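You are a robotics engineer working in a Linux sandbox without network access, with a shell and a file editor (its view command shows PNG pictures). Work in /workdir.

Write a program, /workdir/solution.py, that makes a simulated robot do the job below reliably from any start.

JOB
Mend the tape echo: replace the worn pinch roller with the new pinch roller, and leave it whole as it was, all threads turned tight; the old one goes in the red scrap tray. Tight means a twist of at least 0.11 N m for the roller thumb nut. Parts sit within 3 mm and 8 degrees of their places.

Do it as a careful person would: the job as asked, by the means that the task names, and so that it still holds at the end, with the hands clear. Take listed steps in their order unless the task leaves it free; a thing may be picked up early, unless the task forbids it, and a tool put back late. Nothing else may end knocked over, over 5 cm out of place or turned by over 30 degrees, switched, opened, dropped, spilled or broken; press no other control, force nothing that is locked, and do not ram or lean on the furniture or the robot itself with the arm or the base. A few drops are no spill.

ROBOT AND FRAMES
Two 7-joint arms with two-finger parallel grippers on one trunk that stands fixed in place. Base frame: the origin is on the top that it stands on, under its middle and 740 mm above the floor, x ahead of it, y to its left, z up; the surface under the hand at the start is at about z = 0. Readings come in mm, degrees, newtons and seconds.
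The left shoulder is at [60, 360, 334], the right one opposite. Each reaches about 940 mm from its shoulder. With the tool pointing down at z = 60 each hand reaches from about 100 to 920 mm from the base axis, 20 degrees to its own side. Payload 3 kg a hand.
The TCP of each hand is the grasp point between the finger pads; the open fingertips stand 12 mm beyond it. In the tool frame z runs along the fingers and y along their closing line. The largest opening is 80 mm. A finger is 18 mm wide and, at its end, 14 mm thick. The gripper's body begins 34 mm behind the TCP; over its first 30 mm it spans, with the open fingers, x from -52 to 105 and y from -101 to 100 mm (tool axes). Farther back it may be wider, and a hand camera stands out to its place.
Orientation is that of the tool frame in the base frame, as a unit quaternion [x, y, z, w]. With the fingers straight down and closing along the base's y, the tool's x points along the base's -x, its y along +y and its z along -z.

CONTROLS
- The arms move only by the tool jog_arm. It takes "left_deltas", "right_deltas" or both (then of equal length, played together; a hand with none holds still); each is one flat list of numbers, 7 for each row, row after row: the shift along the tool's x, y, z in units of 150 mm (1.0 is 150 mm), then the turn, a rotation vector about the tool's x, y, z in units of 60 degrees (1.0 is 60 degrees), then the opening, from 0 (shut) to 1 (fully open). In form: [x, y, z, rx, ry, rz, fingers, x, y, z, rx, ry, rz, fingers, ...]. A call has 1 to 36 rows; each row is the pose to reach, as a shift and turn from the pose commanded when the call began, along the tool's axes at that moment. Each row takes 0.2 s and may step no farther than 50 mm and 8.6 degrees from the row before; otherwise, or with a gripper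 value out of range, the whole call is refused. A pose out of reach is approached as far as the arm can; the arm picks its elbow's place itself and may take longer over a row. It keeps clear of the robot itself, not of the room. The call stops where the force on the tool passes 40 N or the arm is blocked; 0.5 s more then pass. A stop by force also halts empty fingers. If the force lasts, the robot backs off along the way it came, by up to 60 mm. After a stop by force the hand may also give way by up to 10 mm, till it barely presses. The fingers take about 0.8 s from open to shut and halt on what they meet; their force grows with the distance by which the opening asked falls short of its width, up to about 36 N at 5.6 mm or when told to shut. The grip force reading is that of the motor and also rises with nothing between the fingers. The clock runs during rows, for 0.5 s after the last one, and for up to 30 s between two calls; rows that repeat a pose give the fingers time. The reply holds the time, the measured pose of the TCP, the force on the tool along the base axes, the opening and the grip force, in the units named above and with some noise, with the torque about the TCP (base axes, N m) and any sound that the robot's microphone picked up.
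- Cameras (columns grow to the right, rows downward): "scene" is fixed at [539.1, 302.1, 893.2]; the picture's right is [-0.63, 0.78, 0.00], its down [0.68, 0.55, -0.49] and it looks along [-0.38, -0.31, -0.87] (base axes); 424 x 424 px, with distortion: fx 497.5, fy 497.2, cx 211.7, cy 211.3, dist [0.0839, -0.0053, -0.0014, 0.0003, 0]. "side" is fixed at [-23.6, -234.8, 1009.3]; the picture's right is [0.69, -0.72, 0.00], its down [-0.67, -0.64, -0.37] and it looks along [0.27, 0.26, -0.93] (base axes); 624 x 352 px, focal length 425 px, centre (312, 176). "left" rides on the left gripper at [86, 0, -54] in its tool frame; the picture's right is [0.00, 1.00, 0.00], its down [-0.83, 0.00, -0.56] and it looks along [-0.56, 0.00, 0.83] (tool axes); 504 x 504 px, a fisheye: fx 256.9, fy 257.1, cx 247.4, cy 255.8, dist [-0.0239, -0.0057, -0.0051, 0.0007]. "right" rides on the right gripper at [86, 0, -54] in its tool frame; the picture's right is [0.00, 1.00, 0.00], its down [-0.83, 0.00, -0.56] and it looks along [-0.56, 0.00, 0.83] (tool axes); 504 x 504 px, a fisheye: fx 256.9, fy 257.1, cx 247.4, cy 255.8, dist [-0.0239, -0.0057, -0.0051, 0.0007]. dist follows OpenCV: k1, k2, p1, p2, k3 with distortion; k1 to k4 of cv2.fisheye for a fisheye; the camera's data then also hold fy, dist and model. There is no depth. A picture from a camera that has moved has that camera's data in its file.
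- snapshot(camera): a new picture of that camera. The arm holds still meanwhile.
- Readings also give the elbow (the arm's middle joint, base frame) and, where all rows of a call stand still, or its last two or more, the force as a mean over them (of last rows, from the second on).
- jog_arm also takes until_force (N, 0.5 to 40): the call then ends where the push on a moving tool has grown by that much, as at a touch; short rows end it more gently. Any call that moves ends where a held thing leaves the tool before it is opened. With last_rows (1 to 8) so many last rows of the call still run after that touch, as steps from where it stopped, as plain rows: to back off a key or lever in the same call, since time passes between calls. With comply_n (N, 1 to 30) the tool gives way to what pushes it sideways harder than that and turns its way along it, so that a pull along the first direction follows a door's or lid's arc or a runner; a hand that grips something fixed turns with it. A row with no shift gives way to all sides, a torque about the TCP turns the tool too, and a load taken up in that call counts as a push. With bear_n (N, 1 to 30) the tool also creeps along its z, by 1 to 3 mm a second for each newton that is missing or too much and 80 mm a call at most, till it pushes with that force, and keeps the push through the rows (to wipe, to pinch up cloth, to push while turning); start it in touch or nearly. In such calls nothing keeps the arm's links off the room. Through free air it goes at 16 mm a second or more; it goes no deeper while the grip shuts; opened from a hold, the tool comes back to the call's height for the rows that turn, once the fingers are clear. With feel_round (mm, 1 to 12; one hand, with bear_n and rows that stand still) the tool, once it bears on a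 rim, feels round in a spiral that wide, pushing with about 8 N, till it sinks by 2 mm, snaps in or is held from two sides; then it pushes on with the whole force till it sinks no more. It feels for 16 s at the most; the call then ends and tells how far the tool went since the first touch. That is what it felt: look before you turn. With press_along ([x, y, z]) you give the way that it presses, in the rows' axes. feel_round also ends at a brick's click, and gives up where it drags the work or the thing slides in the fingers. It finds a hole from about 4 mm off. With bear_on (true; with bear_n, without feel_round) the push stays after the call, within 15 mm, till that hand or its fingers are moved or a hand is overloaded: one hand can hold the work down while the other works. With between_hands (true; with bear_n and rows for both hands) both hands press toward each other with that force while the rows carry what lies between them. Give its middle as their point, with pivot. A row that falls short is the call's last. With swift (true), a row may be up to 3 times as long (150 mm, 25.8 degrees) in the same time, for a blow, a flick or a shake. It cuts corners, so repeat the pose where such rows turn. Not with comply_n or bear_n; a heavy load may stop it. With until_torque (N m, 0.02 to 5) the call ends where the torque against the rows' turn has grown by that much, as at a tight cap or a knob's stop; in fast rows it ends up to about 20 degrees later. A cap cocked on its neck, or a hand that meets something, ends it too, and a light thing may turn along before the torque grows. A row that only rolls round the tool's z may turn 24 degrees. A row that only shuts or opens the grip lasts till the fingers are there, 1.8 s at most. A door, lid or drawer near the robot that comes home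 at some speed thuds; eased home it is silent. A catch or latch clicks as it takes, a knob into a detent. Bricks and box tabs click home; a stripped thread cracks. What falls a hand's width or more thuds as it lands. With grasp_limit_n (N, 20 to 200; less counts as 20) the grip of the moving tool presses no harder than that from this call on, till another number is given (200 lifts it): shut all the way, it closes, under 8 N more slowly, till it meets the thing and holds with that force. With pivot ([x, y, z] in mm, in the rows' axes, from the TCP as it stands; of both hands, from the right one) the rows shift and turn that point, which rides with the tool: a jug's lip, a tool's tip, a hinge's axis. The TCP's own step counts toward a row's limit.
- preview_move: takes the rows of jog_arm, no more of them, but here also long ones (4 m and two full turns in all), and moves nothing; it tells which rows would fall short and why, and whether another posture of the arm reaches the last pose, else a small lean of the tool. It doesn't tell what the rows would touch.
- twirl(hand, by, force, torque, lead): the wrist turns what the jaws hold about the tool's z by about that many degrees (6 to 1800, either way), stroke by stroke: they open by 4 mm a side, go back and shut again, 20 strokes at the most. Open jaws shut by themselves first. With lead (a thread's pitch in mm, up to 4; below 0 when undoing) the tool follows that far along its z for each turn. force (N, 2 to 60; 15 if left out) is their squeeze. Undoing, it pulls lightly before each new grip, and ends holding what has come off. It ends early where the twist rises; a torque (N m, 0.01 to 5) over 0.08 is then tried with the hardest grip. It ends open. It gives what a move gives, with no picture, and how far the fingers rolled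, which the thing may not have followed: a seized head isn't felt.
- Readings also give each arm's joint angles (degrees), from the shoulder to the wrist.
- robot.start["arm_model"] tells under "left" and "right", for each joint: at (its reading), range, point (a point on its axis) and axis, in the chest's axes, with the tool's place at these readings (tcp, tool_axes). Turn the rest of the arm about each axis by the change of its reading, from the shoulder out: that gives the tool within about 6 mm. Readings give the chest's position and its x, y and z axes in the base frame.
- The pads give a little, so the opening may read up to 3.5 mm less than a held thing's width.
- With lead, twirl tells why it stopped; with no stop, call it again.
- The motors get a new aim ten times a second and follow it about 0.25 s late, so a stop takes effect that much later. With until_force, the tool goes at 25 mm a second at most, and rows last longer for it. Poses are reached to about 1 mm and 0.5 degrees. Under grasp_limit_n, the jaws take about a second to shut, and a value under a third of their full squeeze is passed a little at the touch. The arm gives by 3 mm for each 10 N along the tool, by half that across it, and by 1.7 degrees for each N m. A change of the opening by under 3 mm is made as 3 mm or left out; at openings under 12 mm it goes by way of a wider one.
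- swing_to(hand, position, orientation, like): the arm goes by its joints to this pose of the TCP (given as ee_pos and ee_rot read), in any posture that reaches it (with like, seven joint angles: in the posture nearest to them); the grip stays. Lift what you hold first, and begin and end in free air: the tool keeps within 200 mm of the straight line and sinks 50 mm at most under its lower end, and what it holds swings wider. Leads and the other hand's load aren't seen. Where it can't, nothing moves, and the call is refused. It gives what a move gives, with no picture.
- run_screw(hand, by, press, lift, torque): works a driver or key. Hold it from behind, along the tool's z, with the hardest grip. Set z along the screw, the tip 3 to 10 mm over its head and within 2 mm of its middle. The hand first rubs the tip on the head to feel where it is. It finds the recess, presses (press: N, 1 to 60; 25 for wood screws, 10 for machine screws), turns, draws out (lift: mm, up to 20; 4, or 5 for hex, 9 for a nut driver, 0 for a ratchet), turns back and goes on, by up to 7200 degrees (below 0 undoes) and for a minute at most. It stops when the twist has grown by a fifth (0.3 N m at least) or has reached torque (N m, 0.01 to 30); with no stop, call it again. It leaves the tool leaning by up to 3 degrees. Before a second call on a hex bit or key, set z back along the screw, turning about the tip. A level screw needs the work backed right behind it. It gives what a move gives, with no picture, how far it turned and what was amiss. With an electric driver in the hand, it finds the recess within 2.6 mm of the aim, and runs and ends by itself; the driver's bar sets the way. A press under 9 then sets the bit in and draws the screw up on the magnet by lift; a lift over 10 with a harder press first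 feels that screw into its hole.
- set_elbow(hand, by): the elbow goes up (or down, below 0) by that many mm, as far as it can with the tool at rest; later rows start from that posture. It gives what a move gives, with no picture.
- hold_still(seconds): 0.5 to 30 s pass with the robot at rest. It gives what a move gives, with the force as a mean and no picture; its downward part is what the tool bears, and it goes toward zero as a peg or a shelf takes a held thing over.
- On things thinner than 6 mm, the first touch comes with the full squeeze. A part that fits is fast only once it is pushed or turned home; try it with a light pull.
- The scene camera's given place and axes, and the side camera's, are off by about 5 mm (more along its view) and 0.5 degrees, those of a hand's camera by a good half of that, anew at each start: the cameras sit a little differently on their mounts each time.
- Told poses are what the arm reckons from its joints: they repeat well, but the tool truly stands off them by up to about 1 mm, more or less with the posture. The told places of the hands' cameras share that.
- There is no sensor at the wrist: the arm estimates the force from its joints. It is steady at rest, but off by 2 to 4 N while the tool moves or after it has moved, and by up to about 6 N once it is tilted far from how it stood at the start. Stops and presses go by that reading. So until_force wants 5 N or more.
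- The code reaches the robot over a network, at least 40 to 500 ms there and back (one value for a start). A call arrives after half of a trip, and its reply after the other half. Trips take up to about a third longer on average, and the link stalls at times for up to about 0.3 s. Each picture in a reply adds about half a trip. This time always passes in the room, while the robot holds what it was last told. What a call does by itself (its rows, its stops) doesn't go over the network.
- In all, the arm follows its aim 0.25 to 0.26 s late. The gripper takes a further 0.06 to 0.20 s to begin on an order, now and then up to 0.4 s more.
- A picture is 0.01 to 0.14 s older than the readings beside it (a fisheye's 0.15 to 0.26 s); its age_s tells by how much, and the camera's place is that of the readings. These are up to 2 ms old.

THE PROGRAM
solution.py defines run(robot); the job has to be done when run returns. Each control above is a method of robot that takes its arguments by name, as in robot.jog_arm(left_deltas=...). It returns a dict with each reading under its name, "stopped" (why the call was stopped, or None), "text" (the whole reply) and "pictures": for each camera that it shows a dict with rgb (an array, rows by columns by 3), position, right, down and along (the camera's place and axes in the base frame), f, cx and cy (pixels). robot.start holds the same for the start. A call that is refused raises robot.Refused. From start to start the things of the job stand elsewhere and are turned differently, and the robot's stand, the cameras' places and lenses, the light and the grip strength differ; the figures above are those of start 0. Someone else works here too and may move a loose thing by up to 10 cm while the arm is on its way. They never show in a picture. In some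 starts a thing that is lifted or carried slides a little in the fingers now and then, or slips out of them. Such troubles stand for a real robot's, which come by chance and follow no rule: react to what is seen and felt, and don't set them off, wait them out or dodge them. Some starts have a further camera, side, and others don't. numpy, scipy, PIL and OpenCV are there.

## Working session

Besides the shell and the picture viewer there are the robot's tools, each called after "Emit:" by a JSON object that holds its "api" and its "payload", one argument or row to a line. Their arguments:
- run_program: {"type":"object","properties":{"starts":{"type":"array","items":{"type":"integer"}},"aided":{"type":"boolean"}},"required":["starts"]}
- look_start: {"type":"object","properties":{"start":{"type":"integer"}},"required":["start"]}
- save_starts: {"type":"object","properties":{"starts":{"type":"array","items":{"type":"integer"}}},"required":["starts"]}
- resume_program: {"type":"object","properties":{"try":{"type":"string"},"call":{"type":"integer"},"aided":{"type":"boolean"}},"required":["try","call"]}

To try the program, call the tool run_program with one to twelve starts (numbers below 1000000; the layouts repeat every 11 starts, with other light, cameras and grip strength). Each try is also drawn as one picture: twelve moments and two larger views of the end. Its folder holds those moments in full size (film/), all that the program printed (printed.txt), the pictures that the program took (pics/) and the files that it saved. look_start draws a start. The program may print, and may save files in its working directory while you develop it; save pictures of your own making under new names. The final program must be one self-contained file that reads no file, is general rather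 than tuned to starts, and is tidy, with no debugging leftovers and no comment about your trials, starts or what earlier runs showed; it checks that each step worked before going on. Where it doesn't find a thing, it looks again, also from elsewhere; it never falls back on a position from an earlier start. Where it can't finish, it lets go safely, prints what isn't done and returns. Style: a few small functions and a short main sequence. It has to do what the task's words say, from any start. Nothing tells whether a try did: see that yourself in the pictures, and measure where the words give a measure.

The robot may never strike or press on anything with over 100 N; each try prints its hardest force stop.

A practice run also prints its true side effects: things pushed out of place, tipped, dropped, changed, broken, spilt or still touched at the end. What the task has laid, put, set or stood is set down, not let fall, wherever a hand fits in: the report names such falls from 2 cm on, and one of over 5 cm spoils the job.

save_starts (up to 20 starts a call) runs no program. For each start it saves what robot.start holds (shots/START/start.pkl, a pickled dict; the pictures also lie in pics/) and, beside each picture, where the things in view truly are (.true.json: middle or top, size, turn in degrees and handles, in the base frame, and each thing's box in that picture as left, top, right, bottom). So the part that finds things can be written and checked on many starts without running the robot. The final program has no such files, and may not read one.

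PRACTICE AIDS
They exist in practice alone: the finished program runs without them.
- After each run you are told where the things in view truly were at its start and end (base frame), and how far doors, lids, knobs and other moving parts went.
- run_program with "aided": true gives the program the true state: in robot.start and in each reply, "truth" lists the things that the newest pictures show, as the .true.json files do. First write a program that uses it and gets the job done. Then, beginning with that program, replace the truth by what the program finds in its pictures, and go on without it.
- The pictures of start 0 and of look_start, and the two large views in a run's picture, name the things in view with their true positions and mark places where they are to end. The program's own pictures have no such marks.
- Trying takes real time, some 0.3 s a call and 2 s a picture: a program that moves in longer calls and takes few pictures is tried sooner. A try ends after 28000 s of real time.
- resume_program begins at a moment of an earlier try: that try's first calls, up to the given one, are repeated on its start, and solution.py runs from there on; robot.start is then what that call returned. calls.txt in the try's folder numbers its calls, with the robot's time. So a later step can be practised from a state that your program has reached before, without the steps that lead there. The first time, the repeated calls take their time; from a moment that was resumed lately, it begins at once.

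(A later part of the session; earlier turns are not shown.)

```bash
cd /workdir; cat src/g_plan.py src/h_job.py src/y_dev.py
```

```text
# ---------------------------------------------------------------- choosing a hand and its way

Leg = namedtuple("Leg", "cost arm take give goal")
YAWS = np.arange(-300, 301, 4.0)


def grip_point(part, place, pitch):
    """Where the TCP goes to hold a part; with slanting fingers it stays a little higher."""
    offset = attitude(place).apply(UP) * (part.grip - part.height / 2)
    if part.round:
        offset = abs(offset) * UP
    cos, sin = np.cos(np.radians(pitch)), abs(np.sin(np.radians(pitch)))
    return middle(part, place) + offset + (12 * (cos - 1) + 10 * sin) * UP


def holding_poses(bench, arm, part, place, yaws, pitch):
    """The poses that hold the part at a place, and how awkward each is."""
    poses = lattice(*grip_point(part, place, pitch)[:, None], yaws, [pitch])
    room = bench.clearance(hand_points(poses, part.width + PLAY), part, place[2]).min(axis=1)
    return poses, arm.strain(poses) + excess((20 - room) / 17) + 4 * (room < 0.5) + abs(pitch) / 70


def legs(bench, arm, part, place, goal):
    """Ways for a hand to bring the part to the goal. One that leans is swung as upright as may be."""
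    axis, tipped = attitude(place).apply(UP), leaning(place) > 8
    plumb = part is HOOD or bench.on_spindle(place) or bench.on_spindle(goal)
    pitches = range(-45, 46, 15) if tipped else [0] if plumb else range(-30, 16, 15)
    keep_turn = part is HOOD and not tipped
    turn = wrapped(goal[3] - place[3]) if keep_turn else 0
    turning = abs(YAWS[:, None] - YAWS) / (0.01 if keep_turn else 500)
    ends = [(holding_poses(bench, arm, part, place, YAWS, pitch), holding_poses(bench, arm, part, goal, YAWS + turn, pitch))
            for pitch in pitches]
    for i, j in np.ndindex(len(ends), len(ends)) if tipped else zip(range(len(ends)), range(len(ends))):
        (takes, taking), (gives, giving) = ends[i][0], ends[j][1]
        in_hand = tool_axes(takes).inv().apply(axis)
        lean = np.degrees(np.arccos(np.clip(tool_axes(gives[0]).apply(in_hand)[:, 2], -1, 1)))
        taking = taking + (in_hand[:, 1] / 0.15) ** 2 + abs(YAWS - arm.pose[3]) / 3000
        costs = (taking + np.interp(lean, [0, 30, 60, 90, 110, 180], [0, 0.3, 2, 2, 3, 9]))[:, None] + giving + turning
        for some in np.array_split(np.arange(len(YAWS)), 15):
            g, t = np.unravel_index(costs.T[some].argmin(), (len(some), len(YAWS)))
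            give = gives[some[g]]
            yield Leg(costs[t, some[g]], arm, takes[t], give, settled(part, goal, tool_axes(give).apply(in_hand[t])))


def settled(part, goal, axis):
    """How a part that is set down with its axis so will come to rest: on its foot or on its side."""
    if axis[2] > 0.55:
        return goal
    lean = 90 * np.cross(UP, axis)[:2] / np.hypot(*axis[:2])
    return np.array([*goal[:2], goal[2] + (part.width - part.height) / 2, 0, *lean])


def hood_stands(bench):
    """Bare spots of the table near the hood but away from the other work, with a cost each."""
    hood, spots = bench.places[HOOD], lattice(range(100, 640, 15), range(-700, 700, 15), [0])
    crowding = sum(excess((150 - apart(spots, bench.places[other])) / 30) for other in (NEW, TRAY))
    costs = apart(spots, hood) / 300 + crowding + excess((200 - spots[:, 0]) / 100) + 99 * (bench.clearance(spots, HOOD) < 80)
    for _ in range(8):
        best = costs.argmin()
        yield costs[best], np.r_[spots[best], hood[3], 0, 0]
        costs[apart(spots, spots[best]) < 60] = 99


def goals_for(bench, part, aim):
    """Where the part may go next, with a cost each. The cover also serves to right a part, or to change hands."""
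    place = bench.places[part]
    if part is HOOD:
        return [(0, bench.seat(HOOD))] if aim == "seat" and place[2] < 2 and leaning(place) < 8 else hood_stands(bench)
    cover = bench.on_cover(part)
    if aim == "aside" or leaning(place) > 8:
        return [(0, cover)]
    goal = bench.seat(part) if aim == "seat" else raised(bench.places[TRAY], TRAY_FLOOR)
    if apart(place, cover) < 15:
        return [(0, goal)]
    return [(0, goal), (0.5 + min(leg.cost for arm in bench.arms for leg in legs(bench, arm, part, cover, goal)), cover)]


def next_leg(bench, part, aim):
    """The easiest leg toward the aim that an arm can really follow."""
    choices = [leg._replace(cost=leg.cost + cost + 0.2 * arm.resting) for cost, goal in goals_for(bench, part, aim)
               for arm in bench.arms for leg in legs(bench, arm, part, bench.places[part], goal)]
    for leg in sorted((leg for leg in choices if leg.cost < 12), key=lambda leg: leg.cost)[:60]:
        arm = leg.arm
        bench.make_way_for(arm)
        arm.opening = part.width + PLAY
        if arm.can_follow([*way_between(bench, arm, arm.pose, leg.take), leg.take,
                           *way_between(bench, arm, leg.take, leg.give, part), leg.give]):
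            return leg
    raise Trouble(f"no hand can move the {part.name}")


def arrived(bench, part, aim):
    place = bench.places[part]
    if part is HOOD and aim == "aside":
        goal, near = raised(place, 0), 1
    elif aim == "tray":
        goal, near = raised(bench.places[TRAY], TRAY_FLOOR), 35
    else:
        goal, near = (bench.seat(part), 6) if aim == "seat" else (bench.on_cover(part), 15)
    return apart(place, goal) < near and abs(place[2] - goal[2]) < 2 and leaning(place) < 8


# ---------------------------------------------------------------- handling the parts

def above(pose, part):
    return raised(pose, pose[2] - part.grip + part.height + 28)


def let_go(arm, part):
    arm.grip(part.width + PLAY)
    arm.follow([above(arm.pose, part)], step=10)
    arm.lift_elbow()


def take(bench, part, leg):
    """Look closely and grip the part. Gives the pose of the grip, or None if it has to be planned anew."""
    arm, expected = leg.arm, bench.places[part]
    hover = above(leg.take, part)
    there = travel(bench, arm, leg.take) and arm.lower(hover)
    place = find(bench, arm, part)
    if not there or np.abs(place - expected)[:3].max() > 7 or np.abs(arm.pose - hover).max() > 5:
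        return None
    pose = np.r_[grip_point(part, place, leg.take[4]), leg.take[3:]]
    arm.follow([raised(pose, arm.pose[2])])
    if arm.lower(pose) or arm.pose[2] < pose[2] + 5:
        arm.grip(0)
    if arm.holds(part):
        bench.misses = []
        return arm.pose
    let_go(arm, part)
    bench.misses.append((0.15, middle(part, place)))
    search(bench, arm, part)
    return None


def aimed(bench, arm, part, leg):
    """Look at what the part is to go onto, and move the pose of giving it along with that."""
    if leg.goal[2] < TRAY_FLOOR or part is HOOD and leg.goal[2] != DECK:
        return leg.give
    base = MACHINE if leg.goal[2] >= DECK else TRAY
    before, after = bench.places[base], find(bench, arm, base)
    x, y, _ = attitude(before).inv().apply(leg.give[:3] - before[:3])
    return np.r_[beside(after, x, y, leg.give[2])[:3], leg.give[3] + wrapped(after[3] - before[3], 90), leg.give[4]]


def set_down(arm, part, pose):
    arm.lower(raised(pose, pose[2] - 3), step=2.5, force=6)
    return arm.holds(part) and arm.pose[2] < pose[2] + 9


def slide_on(arm, part, pose):
    """Lower the part onto the spindle; if it stands on the tip, feel for the bore."""
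    set_down(arm, part, pose)
    if arm.holds(part) and arm.pose[2] > SPINDLE_TOP + part.grip - 1.2:
        arm.press(8, feel_round=4)
    return arm.holds(part) and arm.pose[2] < pose[2] + 8 and apart(arm.pose, pose) < 7


def snap_on(arm, part, pose):
    """Press the hood home over its plate till it clicks, trying it a little turned if need be."""
    for turn in (0, 2.5, -2.5):
        arm.heard = ""
        set_down(arm, part, pose + [0, 0, 0, turn, 0])
        if arm.holds(part):
            arm.press(30, comply_n=3)
        if "snap" in arm.heard or not arm.holds(part):
            break
        arm.follow([raised(pose, pose[2] + 14)], step=8)
    return "snap" in arm.heard and arm.holds(part)


def unscrew(arm):
    if not any("come off" in arm.call("twirl", hand=arm.side, by=-1800, lead=-LEAD, force=30) for _ in range(6)):
        raise Trouble("the thumb nut does not come off")


def screw_tight(arm, seated):
    """Run the nut down to its seat, and try that it takes the torque without turning on."""
    def tighten(by):
        return "twist" in arm.call("twirl", hand=arm.side, by=by, lead=LEAD, force=20, torque=TIGHT)

    return (any(tighten(1800) for _ in range(4)) and arm.pose[2] < seated[2] + 3
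            and any(tighten(40) and abs(arm.reply["fingers rolled"]) < 4 for _ in range(4)))


def put(bench, part, leg):
    """Carry the held part to the leg's goal and fit it there; False if that fails."""
    arm = leg.arm
    if not (travel(bench, arm, leg.give, part) and arm.holds(part)):
        return False
    pose = aimed(bench, arm, part, leg)
    fit = slide_on if bench.on_spindle(leg.goal) else snap_on if leg.goal[2] == DECK else set_down
    if not (travel(bench, arm, pose, part) and fit(arm, part, pose)):
        return False
    if part is NUT and fit is slide_on:
        if arm.pose[2] < pose[2] + 2:
            bench.places[NUT][4] = 180
            return False
        return screw_tight(arm, pose)
    return True


def bring(bench, part, aim):
    """Move a part until it has been put at its aim and is seen there, wherever it gets to meanwhile."""
    for _ in range(16):
        leg = next_leg(bench, part, aim)
        arm, taken = leg.arm, take(bench, part, leg)
        if taken is None:
            continue
        if part is NUT and bench.on_spindle(bench.places[NUT]):
            unscrew(arm)
        done = put(bench, part, leg)
        back = not done and arm.holds(part) and travel(bench, arm, taken, part) and set_down(arm, part, taken)
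        if arm.holds(part) and not (done or back):
            raise Trouble(f"the {part.name} can't be set down")
        if not back:
            bench.places[part] = np.r_[arm.pose[:2], leg.goal[2:]]
        let_go(arm, part)
        (find if done or back else search)(bench, arm, part)
        if done and arrived(bench, part, aim):
            return
    raise Trouble(f"the {part.name} does not get to its place")


def clear_hands(bench):
    """Set down whatever is still held, and go to rest."""
    for arm in bench.arms:
        if arm.opening == 0 and arm.read("opening") > 10:
            arm.lower(raised(arm.pose, 10), step=2.5, force=6)
            arm.grip(arm.read("opening") + PLAY)
        arm.rest()


def run(robot):
    bench = Bench(robot)
    steps = [("hood off", HOOD, "aside"), ("thumb nut off", NUT, "aside"), ("washer off", WASHER, "aside"),
             ("worn roller into the tray", WORN, "tray"), ("new roller on", NEW, "seat"),
             ("washer on", WASHER, "seat"), ("thumb nut on and tight", NUT, "seat"), ("hood on", HOOD, "seat")]
    try:
        survey(bench)
        while steps:
            bring(bench, *steps[0][1:])
            steps.pop(0)
    except (Trouble, robot.Refused) as why:
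        print(f"Stopped: {why}. Not done: {', '.join(step[0] for step in steps)}.")
    clear_hands(bench)


# ================================================================ dev harness
import time as _time, pickle as _pk, sys as _sys, traceback as _tb
np.set_printoptions(precision=1, suppress=True, linewidth=250)
_NAMES = {'green roller hood': 'hood', 'roller thumb nut': 'thumb nut', 'white roller washer': 'washer', 'worn pinch roller': 'worn roller', 'new pinch roller': 'new roller', 'red scrap tray inside': 'tray', 'tape echo': 'echo', 'tape echo leaflet': 'leaflet'}
def log(*a):
    with open('log.txt', 'a') as f: print(*a, file=f)
class _Spy:
    def __init__(s, robot):
        s._r, s.start, s.Refused, s.n, s.truth, s.seen = robot, robot.start, robot.Refused, 0, {}, {}
        s._note(robot.start)
    def _note(s, r):
        s.seen = {_NAMES.get(t['name'], t['name']): t for t in r.get('truth') or []}
        for k, t in s.seen.items():
            o = s.truth.get(k)
            if o != t: log('      T', k, t.get('centre', t.get('top')), 'yaw', t.get('yaw'), 'tilt', t.get('tilt'), t.get('foot_top_z'))
            s.truth[k] = t
    def __getattr__(s, name):
        def call(**kw):
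            who = [f.name for f in _tb.extract_stack()[:-1] if f.name not in ('<lambda>', '<module>', 'call', 'run', '_run', '_run_code', '_run_module_as_main', 'follow', 'bring', '<genexpr>', '<listcomp>', 'look', 'recognise', 'locate')][-4:]
            try: r = getattr(s._r, name)(**kw)
            except s.Refused as e:
                log('REFUSED', name, e); raise
            s.n += 1
            args = {k: (len(v) // 7 if k.endswith('deltas') else v) for k, v in kw.items()}
            if name == 'snapshot':
                p = dict(r['pictures'][kw['camera']]); p['png'] = cv2.imencode('.png', p.pop('rgb'))[1]
                side = kw['camera']
                _pk.dump(dict(pic=p, truth=r.get('truth'), who=who, side=side, last=s.__dict__.get('last_' + side), note=s.__dict__.get('note')), open('p%03d.pkl' % s.n, 'wb'))
                log(s.n, 'snap', side, '>'.join(who), s.__dict__.get('note', ''))
            elif name == 'preview_move':
                log(s.n, 'preview', args, r['text'][:200].replace('\n', ' | ') if 'short' in r['text'] else 'ok')
            else:
                side = kw.get('hand') or ('left' if 'left_deltas' in kw else 'right')
                R = Rotation.from_quat(r[side + '_ee_rot']).as_matrix()
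                s.__dict__['last_' + side] = {k[len(side) + 1:]: v for k, v in r.items() if k.startswith(side)}
                extra = {k: v for k, v in r.items() if 'rolled' in k or 'first touch' in k or 'heard' in k or 'sound' in k}
                log(s.n, 't%.0f' % r['time'], '>'.join(who), name[:5], side[0], {k: v for k, v in args.items() if k != 'hand'}, np.array(r[side + '_ee_pos']), 'y%.1f p%.1f' % (np.degrees(np.arctan2(-R[0, 1], R[1, 1])), -np.degrees(np.arcsin(R[2, 0]))),
                    'op', r[side + '_opening'], 'g', r[side + '_finger_force'], 'F', r[side + '_wrist_force'], 'q', np.round(r[side + '_joint angles']).astype(int), extra or '', (r['stopped'] or '')[:140])
            if 'truth' in r: s._note(r)
            return r
        return call
def _err(rb, thing, p):
    t = rb.truth.get({'tape echo': 'echo'}.get(thing.name, thing.name))
    if t is None: return ''
    if thing is TRAY: return 'err %s' % (np.r_[p[:2] - t['top'][:2], wrapped(p[3] - t['yaw'], 90)],)
    q = np.r_[t['centre'], t['yaw'] + 90, 0, 0].astype(float)
    if thing is MACHINE: q = beside(q, -22, -65, 0)
    elif thing is LEAFLET: q = beside(q, -96, 0, 0)
    else: q[2] -= thing.height / 2
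    e = (p - q)[:4]; e[3] = 0 if thing.round else wrapped(e[3])
    return 'err %s tilt %s%s' % (e, t['tilt'], '  <<<<' if np.abs(e[:3]).max() > 4 else '')
_match = match
def match(views, thing, seeds, spread, shunned=()):
    t = _time.process_time(); s, p = _match(views, thing, seeds, spread, shunned)
    log('      M', thing.name, len(views), 'views', len(seeds), 'score %.2f' % s, p, _err(_RB[0], thing, p) if _RB else '', '%.1fs' % (_time.process_time() - t))
    return s, p
_next_leg = next_leg
def next_leg(bench, part, aim):
    t = _time.process_time(); leg = _next_leg(bench, part, aim)
    log('   LEG', part.name, aim, leg.arm.side, 'cost %.2f' % leg.cost, leg.take, leg.give, leg.goal, '%.1fs' % (_time.process_time() - t))
    return leg
_find, _search = find, search
def find(bench, arm, thing):
    bench.robot.note = ('find', thing.name, bench.places[thing].copy(), bench.places[MACHINE].copy())
    return _find(bench, arm, thing)
def search(bench, arm, thing):
    bench.robot.note = ('search', thing.name, bench.places[thing].copy(), bench.places[MACHINE].copy(), {t.name: p.copy() for t, p in bench.places.items()})
    log('   SEARCH', thing.name, bench.places[thing])
    return _search(bench, arm, thing)
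_RB = []
_run = run
def run(robot):
    _RB.append(_Spy(robot))
    try: _run(_RB[0])
    except Exception:
        log(_tb.format_exc()); raise
```

```bash
cd /workdir; cat tmp/lg.sh; grep -n "LEG\|SEARCH" runs/013_start48/log.txt; tail -75 runs/013_start48/log.txt | cut -c1-260 | head -30; ls runs; cat tmp/fake.py
```

```text
#!/bin/bash
# lg.sh run from to [width]
awk -v a=$2 -v b=$3 '/^[0-9]+ /{n=$1} n>=a && n<=b' /workdir/runs/$1/log.txt | sed -e 's/ q \[[^]]*\]//' -e "s/{'\(left\|right\)_deltas': /{/" -e 's/stopped in row \([0-9]*\) ([a-z]* hand): the force on the tool/STOP \1/' -e 's/; the commanded.*//' -e 's/jog_a //' -e "s/'until_force'/uf/" -e 's/  */ /g' | cut -c1-${4:-200}
32:   LEG hood aside right cost 0.69 [271.9   0.5 137.   16.    0. ] [ 385. -130.   75.   16.    0.] [ 385.  -130.     0.    15.7    0.     0. ] 1.1s
60:   LEG thumb nut aside right cost 0.02 [266.1  -1.1 114.5  16.    0. ] [342.   35.8  85.5  16.    0. ] [342.   35.8  72.   15.7   0.    0. ] 0.1s
100:   LEG washer aside right cost 0.11 [266.1  -1.1 105.5  40.    0. ] [327.4  95.4  85.5  64.    0. ] [327.4  95.4  72.   14.9   0.    0. ] 0.1s
130:   LEG worn roller tray right cost 1.46 [266.1  -1.1  90.  212.    0. ] [252.4 389.6  18.  212.    0. ] [252.4 389.6   4.   76.5   0.    0. ] 0.9s
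90 t322 put>set_down>lower jog_a r {'right_deltas': 10, 'until_force': 6} [253.1 386.3  17.9] y-148.1 p-0.0 op 37.2 g 40.1 F [-0.3, -1.3, 0.9] q [  58   72   31   57  -34   59 -124]  stopped in row 10 (right hand): the force on the tool changed by as much as w
      T worn roller [253.0, 387.0, 12.0] yaw -75.0 tilt 0 [4.0, 20.0]
      T tray [254.0, 392.0, 4.0] yaw -103.0 tilt None None
      T red scrap tray [254.0, 392.0, 18.0] yaw -103.0 tilt 0 [0.0, 35.0]
91 t323 put>set_down>lower jog_a r {'right_deltas': 2, 'until_force': 6} [253.1 386.6  17.9] y-148.1 p-0.1 op 37.2 g 39.7 F [-1.6, -1.7, 5.6] q [  58   72   31   58  -34   58 -124]  
92 t325 let_go>grip jog_a r {'right_deltas': 2} [253.1 386.8  16.2] y-148.1 p-0.0 op 51.3 g 0.1 F [-1.5, 1.0, 3.0] q [  58   72   30   57  -34   59 -124]  
      T worn roller [253.0, 388.0, 12.0] yaw -75.0 tilt 0 [4.0, 20.0]
      T red scrap tray [254.0, 392.0, 17.0] yaw -103.0 tilt 0 [0.0, 35.0]
93 t326 let_go jog_a r {'right_deltas': 4} [253.  386.3  45. ] y-148.1 p0.1 op 51.3 g 0.0 F [0.0, 0.4, -0.1] q [  58   69   31   59  -34   60 -123]  
      T red scrap tray [254.0, 392.0, 18.0] yaw -103.0 tilt 0 [0.0, 35.0]
94 t328 let_go>lift_elbow set_e r {'by': 300} [253.  386.6  45.2] y-148.1 p0.1 op 51.3 g 0.2 F [-1.9, -0.4, -2.4] q [  71   64    8   60   -8   56 -133]  
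95 snap right find>find ('find', 'worn roller', array([253.1, 386.5,   4. ,  76.5,   0. ,   0. ]), array([264.5,   1.3,   0. ,  14.9,   0. ,   0. ]))
      M worn roller 1 views 169 score 0.83 [253.1 387.2   4.   76.5   0.    0. ] err [ 0.1 -0.8  0.   0. ] tilt 0 0.1s
96 t333 next_leg>next_leg>make_way_for>rest jog_a r {'right_deltas': 12} [251.  387.3 339.2] y-148.1 p0.2 op 51.3 g 0.0 F [-3.9, 1.2, -0.6] q [  60   59   47   34  -39   96 -127]  
97 t337 next_leg>next_leg>make_way_for>rest swing r {'position': [340, np.float64(-389.016), 620], 'orientation': [0, 1, 0, 0], 'like': [0, -42, 0, 112, 0, 110, 0]} [ 339.9 -389.6  620.1] y0.2 p0.1 op 51.3 g 0.1 F [-0.5, 0.9, 0.9] q [  0 -41  -3 112  -2 108  -
98 preview {'left_deltas': 27} left hand would fall short: row 17, 18 (row 17: the arm would meet the robot's body; short by 25.0 mm and 0.0 degrees; another posture of the arm reaches the last pose)
99 preview {'left_deltas': 27} left hand would fall short: row 17, 18 (row 17: the arm would meet the robot's body; short by 25.0 mm and 0.0 degrees; another posture of the arm reaches the last pose)
100 preview {'left_deltas': 27} left hand would fall short: row 17, 18 (row 17: the arm would meet the robot's body; short by 25.0 mm and 0.0 degrees; another posture of the arm reaches the last pose)
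101 preview {'left_deltas': 27} left hand would fall short: row 17, 18 (row 17: the arm would meet the robot's body; short by 25.0 mm and 0.0 degrees; another posture of the arm reaches the last pose)
102 preview {'left_deltas': 27} left hand would fall short: row 16, 17, 18 (row 16: the arm would meet the robot's body; short by 7.0 mm and 0.0 degrees; another posture of the arm reaches the last pose)
103 preview {'left_deltas': 27} left hand would fall short: row 17, 18, 19, 20 (row 17: the arm would meet the robot's body; short by 13.0 mm and 0.0 degrees; another posture of the arm reaches the last pose)
104 preview {'left_deltas': 27} left hand would fall short: row 17, 18, 19, 20 (row 17: the arm would meet the robot's body; short by 13.0 mm and 0.0 degrees; another posture of the arm reaches the last pose)
105 preview {'left_deltas': 27} left hand would fall short: row 17, 18, 19, 20 (row 17: the arm would meet the robot's body; short by 13.0 mm and 0.0 degrees; another posture of the arm reaches the last pose)
106 preview {'left_deltas': 28} left hand would fall short: row 17, 18 (row 17: the arm would meet the robot's body; short by 52.0 mm and 0.0 degrees; another posture of the arm reaches the last pose)
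107 preview {'left_deltas': 28} left hand would fall short: row 18, 19 (row 18: the arm would meet the robot's body; short by 77.0 mm and 0.0 degrees; another posture of the arm reaches the last pose)
108 preview {'left_deltas': 28} left hand would fall short: row 17, 18 (row 17: the arm would meet the robot's body; short by 52.0 mm and 0.0 degrees; another posture of the arm reaches the last pose)
109 preview {'left_deltas': 27} left hand would fall short: row 18, 19, 20, 21 (row 18: the arm would meet the robot's body; short by 64.0 mm and 0.0 degrees; another posture of the arm reaches the last pose)
110 preview {'left_deltas': 27} left hand would fall short: row 17, 18, 19 (row 17: the arm would meet the robot's body; short by 13.0 mm and 0.0 degrees; another posture of the arm reaches the last pose)
111 preview {'left_deltas': 27} left hand would fall short: row 17, 18, 19 (row 17: the arm would meet the robot's body; short by 25.0 mm and 0.0 degrees; another posture of the arm reaches the last pose)
112 preview {'left_deltas': 28} left hand would fall short: row 17, 18 (row 17: the arm would meet the robot's body; short by 25.0 mm and 0.0 degrees; another posture of the arm reaches the last pose)
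002_start0
003_start0
004_start0
005_start0
006_start11
006_start12
006_start13
006_start14
006_start15
006_start16
006_start17
006_start18
006_start19
006_start20
006_start21
007_start1
007_start3
007_start7
008_start0
009_start0
010_start22
010_start23
010_start24
010_start25
010_start26
010_start27
010_start28
010_start29
010_start30
010_start31
010_start32
010_start33
011_start22
011_start23
011_start24
011_start28
011_start31
011_start32
012_start34
012_start35
012_start36
012_start37
012_start38
012_start39
012_start40
012_start41
012_start42
012_start43
012_start44
012_start45
013_start46
013_start47
013_start48
013_start49
013_start50
013_start51
013_start52
013_start53
013_start54
013_start55
013_start56
013_start57
import sys,json,glob,pickle,time,os
os.chdir('/workdir/tmp'); sys.path[:0]=['/workdir']
import viz
exec(open('/workdir/solution.py').read())
I=pickle.load(open('index.pkl','rb')); CAL=pickle.load(open('cal_c.pkl','rb'))
log=lambda *a:None
class Rb: Refused=Exception
ims=[]
for n in range(34,45):
    rs=[r for r in I if r['run']=='012_start%d'%n and r['note'] is None]
    rb=Rb(); rb.start=pickle.load(open(f'/workdir/shots/{n%11}/start.pkl','rb'))
    it=iter(rs)
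    def look(s):
        r=next(it); return View(viz.rec(r['f'])['pic'],Rotation.from_quat(r['last']['ee_rot']).apply(CAL[r['run'],r['side']][0]))
    Arm.look=look; Arm.calibrate=lambda s:None
    Arm.follow=lambda s,way,**k:(setattr(s,'pose',way[-1]),setattr(s,'resting',False),True)[2] if len(way) else True
    Arm.can_follow=lambda s,way:True
    Arm.rest=lambda s:(setattr(s,'pose',np.array([340,1.08*s.shoulder[1],620,0,0.])),setattr(s,'resting',True))
    b=Bench(rb); t=time.time(); survey(b)
    print(n%11,'machine',b.places[MACHINE],'%.1f'%(time.time()-t),len(b.fixtures))
    g=lattice(range(-100,760,4),range(-820,820,4),[0]).reshape(215,-1,3); H=b.heights(g,None,limit=1000)
    im=cv2.applyColorMap(np.uint8(np.clip(H*1.5,0,255)),cv2.COLORMAP_TURBO)
    for part,aim in ((HOOD,'aside'),(NUT,'aside'),(WASHER,'aside'),(WORN,'tray'),(NEW,'seat'),(WASHER,'seat'),(NUT,'seat'),(HOOD,'seat')):
        for k in range(3):
            t=time.time(); leg=next_leg(b,part,aim); t=time.time()-t
            w=np.array(way_between(b,leg.arm,leg.take,leg.give,part))
            if part in (HOOD,WORN,NEW) and not (part is HOOD and aim=='seat'): print('    ',part.name,leg.arm.side,'%.2f'%leg.cost,leg.take,leg.give,'%.1fs'%t,np.round(w[::2,2]-part.grip).astype(int))
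            else: print('    ',part.name,leg.arm.side,'%.2f'%leg.cost,end=';' if part is not HOOD else '\n')
            b.places[part]=leg.goal; leg.arm.follow([leg.give])
            if aim=='aside' and part is HOOD: cv2.circle(im,(int(leg.goal[1]+820)//4,int(leg.goal[0]+100)//4),12,(255,255,255))
            if arrived(b,part,aim): break
    ims.append(im)
cv2.imwrite('a.png',viz.grid(ims,3))
```

```bash
cd /workdir; grep -h "LEG new" runs/01[0-2]_start{4,15,26,37}/log.txt runs/00*_start{4,15,26,37}/log.txt 2>/dev/null; cat tmp/lib2.py; cat tmp/index.py; cat tmp/ms.py
```

```text
import sys,os,pickle,time; sys.path[:0]=['/workdir','/workdir/tmp']
import viz
for _f in ('a_head','b_things','d_sight'): exec(open(f'/workdir/src/{_f}.py').read())
np.set_printoptions(precision=2,suppress=True,linewidth=220)
I=pickle.load(open('/workdir/tmp/index.pkl','rb'))
TH={t.name:t for t in (HOOD,NUT,WASHER,WORN,NEW,TRAY,LEAFLET)}; TH['echo']=MACHINE
def handframe(r): return Rotation.from_quat(r['last']['ee_rot'])
def getcal():
    f='/workdir/tmp/cal_c.pkl'
    cal=pickle.load(open(f,'rb')) if os.path.exists(f) else {}
    for r in I:
        k=r['run'],r['side']
        if k not in cal and r['last'] and r['last']['opening']>79:
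            R=handframe(r); H=(R*Rotation.from_euler('y',180,degrees=True)).as_matrix()
            p=viz.rec(r['f'])['pic']; tcp=np.array(r['last']['ee_pos'])
            q={**p,'position':(np.array(p['position'])-tcp)@H,**{k:np.array(p[k])@H for k in('right','down','along')}}
            s,b=match([View(q,np.zeros(3))],PADS,lattice(*[np.arange(-9,10,1.5)]*3,[0],[0],[0]),[1.5,1.5,1.5,0,0,0])
            cal[k]=(R.inv().apply(-H@b[:3]),s)
    pickle.dump(cal,open(f,'wb')); return cal
CAL=getcal()
def view(r):
    p=viz.rec(r['f'])['pic']; k=r['run'],r['side']
    if k not in CAL: k=[q for q in CAL if q[0][3:]==k[0][3:] and q[1]==k[1]][0]
    v=View(p,handframe(r).apply(CAL[k][0])); v.rgb=p['rgb']; return v
def draw(v,th,place,zoom=2,im=None,col=(255,0,0)):
    if im is None: im=cv2.resize(viz.gain(v.rgb,.55),None,fx=zoom,fy=zoom,interpolation=cv2.INTER_CUBIC)
    h,sk=th.height,th.sketch; R=attitude(place).as_matrix(); mid=place[:3]+[0,0,h/2]; loc=sk[:,:2]-[0,0,h/2]; eye=(v.eye-mid)@R
    seen=((eye-loc[:,0])*sk[:,3]).sum(1)>0; seen|=((eye-loc[:,0])*sk[:,4]).sum(1)>0
    px=(v.pixels(loc[seen]@R.T+mid)+.5)*zoom-.5
    for a,c in px: cv2.line(im,tuple((a*8).astype(int)),tuple((((a+c)/2)*8).astype(int)),col,1,cv2.LINE_AA,3)
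    return im
def tplace(T,name):
    t=T[name]
    if name=='tray': return np.array([*t['top'][:2],0,t['yaw'],0,0.])
    p=np.array([*t['centre'][:2],t['centre'][2]-TH[name].height/2 if t['tilt']>3 else t['foot_top_z'][0],t['yaw']+90,0,0.])
    if name=='echo': return beside(p,-22,-65,0)
    if name=='leaflet': return beside(p,-96,0,0)
    return p
def surveys():
    out={}
    for r in I:
        if r['who'] and 'survey' in r['who'][-1] and r['note'] is None and r['run'][:3]!='011': out.setdefault(r['run'],[]).append(r)
    return out
import sys; sys.path.insert(0,'/workdir')
import viz,glob,pickle,numpy as np,os
N={'green roller hood': 'hood', 'roller thumb nut': 'thumb nut', 'white roller washer': 'washer', 'worn pinch roller': 'worn roller', 'new pinch roller': 'new roller', 'red scrap tray inside': 'tray', 'tape echo': 'echo', 'tape echo leaflet': 'leaflet'}
old=pickle.load(open('/workdir/tmp/index.pkl','rb')) if os.path.exists('/workdir/tmp/index.pkl') else []
have={r['f'] for r in old}
for f in sorted(glob.glob('/workdir/runs/01[0-9]_*/p[0-9]*.pkl')+glob.glob('/workdir/runs/0[2-9][0-9]_*/p[0-9]*.pkl')):
    if f in have: continue
    d=pickle.load(open(f,'rb'))
    old.append(dict(f=f,run=f.split('/')[-2],who=d['who'],side=d['side'],note=d['note'],last=d['last'],T={N.get(t['name'],t['name']):t for t in d.get('truth') or []},pos=np.array(d['pic']['position'])))
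pickle.dump(old,open('/workdir/tmp/index.pkl','wb')); print(len(old))
import re,glob,sys,numpy as np,collections
np.set_printoptions(precision=2,suppress=True)
D=collections.defaultdict(list)
for f in sorted(glob.glob(f'/workdir/runs/{sys.argv[1]}_*/log.txt')):
    who=''
    for l in open(f):
        m=re.match(r'\d+ snap \w+ (\S*)',l)
        if m: who=m[1]
        m=re.match(r'\d+ t\d+ .* y(\S+) p(\S+) op (\S+) g (\S+)',l)
        if m: op,g=float(m[3]),float(m[4])
        m=re.match(r'\s+M (.*) (\d) views (\d+) score (\S+) \[([^\]]*)\] (?:err \[([^\]]*)\])?.* (\S+)s$',l)
        if m:
            held='' if g<10 else 'held%d'%(round(op/4)*4)
            e=np.array(m[6].split(),float) if m[6] else np.zeros(4)
            D[m[1],m[2],held,'z%d'%(round(float(m[5].split()[2])/10)*10) if m[2]=='1' else ''].append([float(m[4]),np.hypot(*e[:2]),abs(e[-1]),float(m[7])])
for k in sorted(D):
    A=np.array(D[k]); print(k,len(A),'score',np.percentile(A[:,0],[0,10,50]),'xy',np.percentile(A[:,1],[50,90,100]),'yaw',A[:,2].max(),'t',A[:,3].max())
```

```bash
cd /workdir; sed -i 's/d_sight/c_sight/' tmp/lib2.py; python tmp/index.py; head -32 runs/013_start48/log.txt | cut -c1-220; for r in 006_start15 010_start26 012_start37; do echo $r; grep -n "LEG\|preview" runs/$r/log.txt | cut -c1-200 | tail -20; done; awk '$2=="preview"' runs/013_start48/log.txt | cut -c1-130 | awk '{$1="";print}' | sed 's/row [0-9, ]*//' | sed 's/short by.*//' | sort | uniq -c
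```

```text
1171
      T echo [270.0, 69.0, 55.0] yaw -75.0 tilt 0 [0.0, 110.0]
      T new roller [173.0, -266.0, 8.0] yaw -114.0 tilt 0 [0.0, 16.0]
      T hood [272.0, 2.0, 101.0] yaw -75.0 tilt 0 [62.0, 139.0]
      T tray [254.0, 391.0, 4.0] yaw -103.0 tilt None None
      T leaflet [590.0, 159.0, 133.0] yaw -85.0 tilt 0 [0.0, 265.0]
      T duct tape [570.0, -330.0, 24.0] yaw -105.0 tilt 0 [0.0, 48.0]
      T pen pot [560.0, 520.0, 49.0] yaw -71.0 tilt 0 [0.0, 98.0]
1 t1 survey>rest jog_a l {'left_deltas': 1} [456.7 301.5 405.8] y-0.0 p-0.0 op 80.1 g 0.0 F [-0.2, -0.1, 0.1] q [  6 -28   2 136   1  72   8]  
2 t3 survey>rest swing l {'position': [340, np.float64(388.58400000000006), 620], 'orientation': [0, 1, 0, 0], 'like': [0, -42, 0, 112, 0, 110, 0]} [340.1 388.9 619.7] y-0.0 p0.2 op 80.1 g 0.1 F [0.5, 0.3, -1.2] q [  0 -
3 snap left survey>calibrate 
      M open finger pads 1 views 2197 score 1.08 [335.1 388.7 620.9  -0.    0.    0. ]  0.1s
4 t4 survey>rest jog_a r {'right_deltas': 1} [551.3 -88.4 344.1] y-0.0 p-0.0 op 80.1 g 0.1 F [-0.3, 0.2, 0.0] q [ 24   2   5 114   0  64  29]  
5 t6 survey>rest swing r {'position': [340, np.float64(-389.016), 620], 'orientation': [0, 1, 0, 0], 'like': [0, -42, 0, 112, 0, 110, 0]} [ 339.8 -389.3  620.1] y0.1 p0.1 op 80.1 g 0.1 F [0.0, -0.4, -0.3] q [  0 -41  -3 
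6 snap right survey>calibrate 
      M open finger pads 1 views 2197 score 1.04 [ 341.6 -387.5  618.2    0.1    0.     0. ]  0.1s
7 t9 survey>views_over_table jog_a l {'left_deltas': 8} [388.7 299.3 400. ] y0.1 p-20.3 op 80.1 g 0.0 F [0.9, -0.3, 0.8] q [  2 -27   5 133   5  94   6]  
      T red scrap tray [254.0, 391.0, 18.0] yaw -103.0 tilt 0 [0.0, 35.0]
8 snap left survey>views_over_table 
9 t12 survey>views_over_table jog_a l {'left_deltas': 9} [390.    0.6 400.2] y0.0 p-20.0 op 80.1 g 0.0 F [-0.5, 0.9, 2.2] q [ 15  -4  26 111  15  88  38]  
10 snap left survey>views_over_table 
11 t14 survey>views_over_table>make_way_for>rest jog_a l {'left_deltas': 1} [389.   -0.6 400.2] y0.0 p-20.0 op 80.1 g 0.1 F [-0.2, 1.0, 1.9] q [ 15  -4  26 111  15  88  38]  
12 t17 survey>views_over_table>make_way_for>rest swing l {'position': [340, np.float64(388.58400000000006), 620], 'orientation': [0, 1, 0, 0], 'like': [0, -42, 0, 112, 0, 110, 0]} [341.4 388.1 619.4] y-0.1 p-0.0 op 80.1 
13 t19 survey>views_over_table jog_a r {'right_deltas': 8} [ 390.2 -299.2  399.6] y-0.0 p-20.4 op 80.1 g 0.0 F [0.2, -0.9, -0.2] q [  2 -27   5 133   5  94   6]  
      T enamel mug [400.0, -400.0, 40.0] yaw -102.0 tilt 0 [0.0, 80.0]
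14 snap right survey>views_over_table 
      M hood 3 views 77220 score 1.00 [271.1   1.5  62.   15.1   0.    0. ] err [-0.9 -0.5 -1.   0.1] tilt 0 5.5s
      M tray 3 views 38610 score 0.89 [252.4 389.6   0.   76.5   0.    0. ] err [-1.6 -1.4 -0.5] 3.6s
      M new roller 3 views 36960 score 0.77 [ 172.2 -266.5    0.     2.3    0.     0. ] err [-0.8 -0.5  0.   0. ] tilt 0 2.2s
      M leaflet 3 views 199485 score 0.93 [492.6 153.4   0.    5.4   0.    0. ] err [-1.7  2.8  0.   0.4] tilt 0 5.0s
      M tape echo 3 views 2 score 0.68 [266.1  -1.1   0.   15.7   0.    0. ] err [ 3.1 -1.4  0.   0.7] tilt 0 0.1s
15 preview {'right_deltas': 20} ok
   LEG hood aside right cost 0.69 [271.9   0.5 137.   16.    0. ] [ 385. -130.   75.   16.    0.] [ 385.  -130.     0.    15.7    0.     0. ] 1.1s
006_start15
010_start26
66:55 preview {'right_deltas': 8} ok
88:71 preview {'right_deltas': 8} ok
112:87 preview {'right_deltas': 6} ok
132:103 preview {'right_deltas': 7} ok
155:122 preview {'right_deltas': 8} ok
172:138 preview {'right_deltas': 8} right hand would fall short: row 7 (row 7: the arm would meet the other arm; short by 20.0 mm and 0.0 degrees; another posture of the arm reaches the last pose)
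173:139 preview {'right_deltas': 8} ok
211:168 preview {'left_deltas': 20} left hand would fall short: row 12 (row 12: the arm would meet the robot's body; short by 45.0 mm and 0.0 degrees; another posture of the arm reaches the last pose)
212:169 preview {'left_deltas': 20} left hand would fall short: row 11, 12, 13 (row 11: the arm would meet the robot's body; short by 9.0 mm and 0.0 degrees; another posture of the arm reaches the las
213:170 preview {'left_deltas': 20} ok
248:198 preview {'right_deltas': 15} ok
281:220 preview {'right_deltas': 8} ok
314:244 preview {'right_deltas': 6} ok
012_start37
119:90 preview {'right_deltas': 22} ok
127:98 preview {'right_deltas': 12} ok
142:108 preview {'right_deltas': 22} ok
150:116 preview {'right_deltas': 16} ok
169:128 preview {'left_deltas': 26} left hand would fall short: row 17, 18 (row 17: the arm would meet the robot's body; short by 20.0 mm and 0.0 degrees; another posture of the arm reaches the last p
170:129 preview {'left_deltas': 26} left hand would fall short: row 17 (row 17: the arm would meet the robot's body; short by 20.0 mm and 0.0 degrees; another posture of the arm reaches the last pose)
171:130 preview {'left_deltas': 26} left hand would fall short: row 17, 18 (row 17: the arm would meet the robot's body; short by 20.0 mm and 0.0 degrees; another posture of the arm reaches the last p
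172:131 preview {'left_deltas': 27} left hand would fall short: row 18 (row 18: the arm would meet the robot's body; short by 21.0 mm and 0.0 degrees; another posture of the arm reaches the last pose)
173:132 preview {'left_deltas': 27} left hand would fall short: row 18 (row 18: the arm would meet the robot's body; short by 21.0 mm and 0.0 degrees; another posture of the arm reaches the last pose)
174:133 preview {'left_deltas': 27} ok
185:143 preview {'left_deltas': 27} ok
204:156 preview {'right_deltas': 27} ok
213:165 preview {'right_deltas': 12} ok
227:174 preview {'right_deltas': 19} ok
235:182 preview {'right_deltas': 9} ok
249:191 preview {'right_deltas': 15} ok
257:199 preview {'right_deltas': 7} ok
281:212 preview {'right_deltas': 32} ok
287:217 preview {'right_deltas': 27} ok
296:225 preview {'right_deltas': 18} ok
      1  preview {'left_deltas': 25} left hand would fall short: (row 16: the arm would meet the rob
      1  preview {'left_deltas': 25} left hand would fall short: (row 17: the arm would meet the robot's body; s
      3  preview {'left_deltas': 25} left hand would fall short: (row 17: the arm would meet the robot's body; short
      1  preview {'left_deltas': 26} left hand would fall short: (row 16: the arm would meet the
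      1  preview {'left_deltas': 26} left hand would fall short: (row 16: the arm would meet the robot's bod
      1  preview {'left_deltas': 26} left hand would fall short: (row 16: the arm would meet the robot's body; 
      1  preview {'left_deltas': 26} left hand would fall short: (row 17: the arm would meet the robot's body; s
      1  preview {'left_deltas': 27} left hand would fall short: (row 16: the arm wo
      1  preview {'left_deltas': 27} left hand would fall short: (row 16: the arm would meet the robot's
      1  preview {'left_deltas': 27} left hand would fall short: (row 16: the arm would meet the robot's body; 
      6  preview {'left_deltas': 27} left hand would fall short: (row 17: the arm would meet the robot's body; 
      2  preview {'left_deltas': 27} left hand would fall short: (row 17: the arm would meet the robot's body; s
      4  preview {'left_deltas': 27} left hand would fall short: (row 17: the arm would meet the robot's body; short
      2  preview {'left_deltas': 27} left hand would fall short: (row 18: the arm would meet the robot's body; short
      2  preview {'left_deltas': 28} left hand would fall short: (row 16: the arm would meet the oth
      1  preview {'left_deltas': 28} left hand would fall short: (row 17: the arm would meet the other a
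      1  preview {'left_deltas': 28} left hand would fall short: (row 17: the arm would meet the robot's
      7  preview {'left_deltas': 28} left hand would fall short: (row 17: the arm would meet the robot's body; 
      1  preview {'left_deltas': 28} left hand would fall short: (row 17: the arm would meet the robot's body; s
      1  preview {'left_deltas': 28} left hand would fall short: (row 18: the arm would
      1  preview {'left_deltas': 28} left hand would fall short: (row 18: the arm would meet the robot's body; 
      1  preview {'left_deltas': 29} left hand would fall short: (row 17: the arm would meet the robot's body; 
      1  preview {'left_deltas': 29} left hand would fall short: (row 18: the arm would meet the robot's body; 
      1  preview {'left_deltas': 30} left hand would fall short: (row 17: th
      1  preview {'left_deltas': 30} left hand would fall short: (row 17: the ar
      1  preview {'right_deltas': 18} ok
      2  preview {'right_deltas': 20} ok
      1  preview {'right_deltas': 25} right hand would fall short: (row 9: the arm would meet the rob
      1  preview {'right_deltas': 26} ok
      1  preview {'right_deltas': 26} right hand would fall short: (row 10: the arm would meet the robot
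      1  preview {'right_deltas': 28} right hand would fall short: (row 10: the arm would meet the robot
      4  preview {'right_deltas': 33} right hand would fall short: (
      2  preview {'right_deltas': 33} right hand would fall short: (row
      4  preview {'right_deltas': 34} right hand would fall short: (row 14: the arm would meet t
      1  preview {'right_deltas': 35} right hand would fall short: (
      2  preview {'right_deltas': 35} right hand would fall short: (row 14: the arm would me
      1  preview {'right_deltas': 35} right hand would fall short: (row 32: the arm would meet the robot's body; shorgrep: runs/006_start15/log.txt: No such file or directory
```

```bash
cd /workdir; ls src_old; cat src_old/*plan* 2>/dev/null | head -150; ls runs/013_start48 runs/013_start48/film
```

```text
a_head.py
b_arm.py
c_room.py
e_bench.py
f_plan.py
g_job.py
y_dev.py
z_truth.py


# ---------------------------------------------------------------- choosing a hand and its way

Leg = namedtuple("Leg", "cost arm take give goal")
YAWS = np.arange(-300, 301, 4.0)


def holding_poses(bench, arm, part, place, yaws, pitch=0):
    """The poses that hold the part at a place, and how awkward each is."""
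    z = place[2] + part.grip + 7 * abs(np.sin(np.radians(pitch)))
    poses = np.array([[*place[:2], z, yaw, pitch] for yaw in yaws])
    boxes = [b for b in bench.obstacles(part) + bench.trunk if b[5] > place[2] + 1 and apart(b, place) < 500]
    room = clearance(poses, hand_points(part.width + PLAY), boxes)
    return poses, arm.strain(poses) + excess((20 - room) / 17) + 5 * (room < 0.5)


def way_between(bench, arm, start, goal, held=None):
    """Poses from over the start to over the goal: high when empty, low with a load."""
    poses = arm.across(start, goal)
    boxes = bench.obstacles(held) + bench.trunk[:2]
    needed = poses[:, 2] + headroom(poses, hand_points(arm.opening, held), boxes)
    poses[:, 2] = np.maximum(maximum_filter1d(needed, 3), held.grip + 28 if held else np.maximum(poses[:, 2], TRAVEL))
    poses[0, 2] = max(poses[0, 2], start[2])
    return list(poses)


def legs(bench, part, goal, holder):
    """Ways for one hand to take the part, unless it holds it already, and bring it to the goal."""
    place = bench.places[part]
    upright = part is HOOD or bench.on_spindle(place) or bench.on_spindle(goal)
    turn = wrapped(goal[3] - place[3]) if part is HOOD else 0
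    for arm in [holder] if holder else [bench.main] if upright else bench.arms:
        yaws = YAWS + wrapped(arm.pose[3], 4) * bool(holder)
        for pitch in [15 * round(arm.pose[4] / 15)] if holder else [0] if upright else [0, -15, -30, 15]:
            takes, taking = holding_poses(bench, arm, part, place, yaws, pitch)
            gives, giving = holding_poses(bench, arm, part, goal, yaws + turn, pitch)
            taking = abs(yaws - arm.pose[3]) if holder else taking + abs(yaws - arm.pose[3]) / 3000
            giving += abs(pitch) / 35 + 9 * (pitch != 0 and upright)
            costs = taking[:, None] + giving + abs(yaws[:, None] - yaws) / (0.01 if part is HOOD else 500)
            for some in np.array_split(np.arange(len(yaws)), 15):
                j, i = np.unravel_index(costs.T[some].argmin(), (len(some), len(yaws)))
                yield Leg(costs[i, some[j]], arm, arm.pose if holder else takes[i], gives[some[j]], goal)


def next_leg(bench, part, goals, holder=None):
    """The easiest leg that the arm can really follow, to one of some goals with a cost each."""
    choices = [leg._replace(cost=leg.cost + cost) for cost, goal in goals for leg in legs(bench, part, goal, holder)]
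    for leg in sorted((leg for leg in choices if leg.cost < 5), key=lambda leg: leg.cost)[:40]:
        arm = leg.arm
        bench.make_way_for(arm)
        there = [] if holder else [*way_between(bench, arm, arm.pose, leg.take), leg.take]
        if arm.can_follow([*there, *way_between(bench, arm, leg.take, leg.give, part), leg.give]):
            return leg
    raise Trouble(f"no hand can move the {part.name}")


def travel(bench, arm, goal, held=None):
    """Go over everything in the way, and feel the way down to the goal."""
    bench.make_way_for(arm)
    way = way_between(bench, arm, arm.pose, goal, held)
    return arm.follow(way[:1], step=15) and arm.follow(way[1:], step=25) and arm.lower(goal)


def hood_stands(bench):
    """Bare spots of the table near the hood but away from the other work, with a cost each."""
    hood, stands = bench.places[HOOD], []

    def cost(xy):
        crowding = sum(excess((170 - apart(xy, other)) / 40) for other in (bench.places[NEW], bench.tray))
        return apart(xy, hood) / 300 + crowding + excess((200 - xy[0]) / 100)

    for xy in sorted(bench.bare, key=cost):
        if len(stands) < 8 and all(apart(xy, stand) > 60 for _, stand in stands):
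            stands.append((cost(xy), np.array([*xy, 0, hood[3]])))
    return stands


def goals_for(bench, part, aim):
    """Where the part may go next; the cover also serves to pass a part from hand to hand."""
    if aim == "aside":
        return hood_stands(bench) if part is HOOD else [(0, bench.on_cover(part))]
    goals = [(0, bench.seat(part) if aim == "seat" else bench.in_tray())]
    if part is not HOOD and apart(bench.places[part], bench.on_cover(part)) > 15:
        goals.append((0.8, bench.on_cover(part)))
    return goals


def arrived(bench, part, aim):
    place = bench.places[part]
    if part is HOOD and aim == "aside":
        return place[2] < 5
    goal, near = {"aside": (bench.on_cover(part), 15), "tray": (bench.in_tray(), 32), "seat": (bench.seat(part), 3)}[aim]
    return apart(place, goal) < near and abs(place[2] - goal[2]) < 3
runs/013_start48:
calls.txt
film
film.png
log.txt
p003.pkl
p006.pkl
p008.pkl
p010.pkl
p014.pkl
p019.pkl
p032.pkl
p037.pkl
p047.pkl
p055.pkl
p060.pkl
p066.pkl
p074.pkl
p080.pkl
p087.pkl
p095.pkl
pics
printed.txt
solution.py

runs/013_start48/film:
00_0s.png
01_12s.png
02_19s.png
03_44s.png
04_54s.png
05_66s.png
06_73s.png
07_222s.png
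08_268s.png
09_302s.png
10_320s.png
11_349s.png
```

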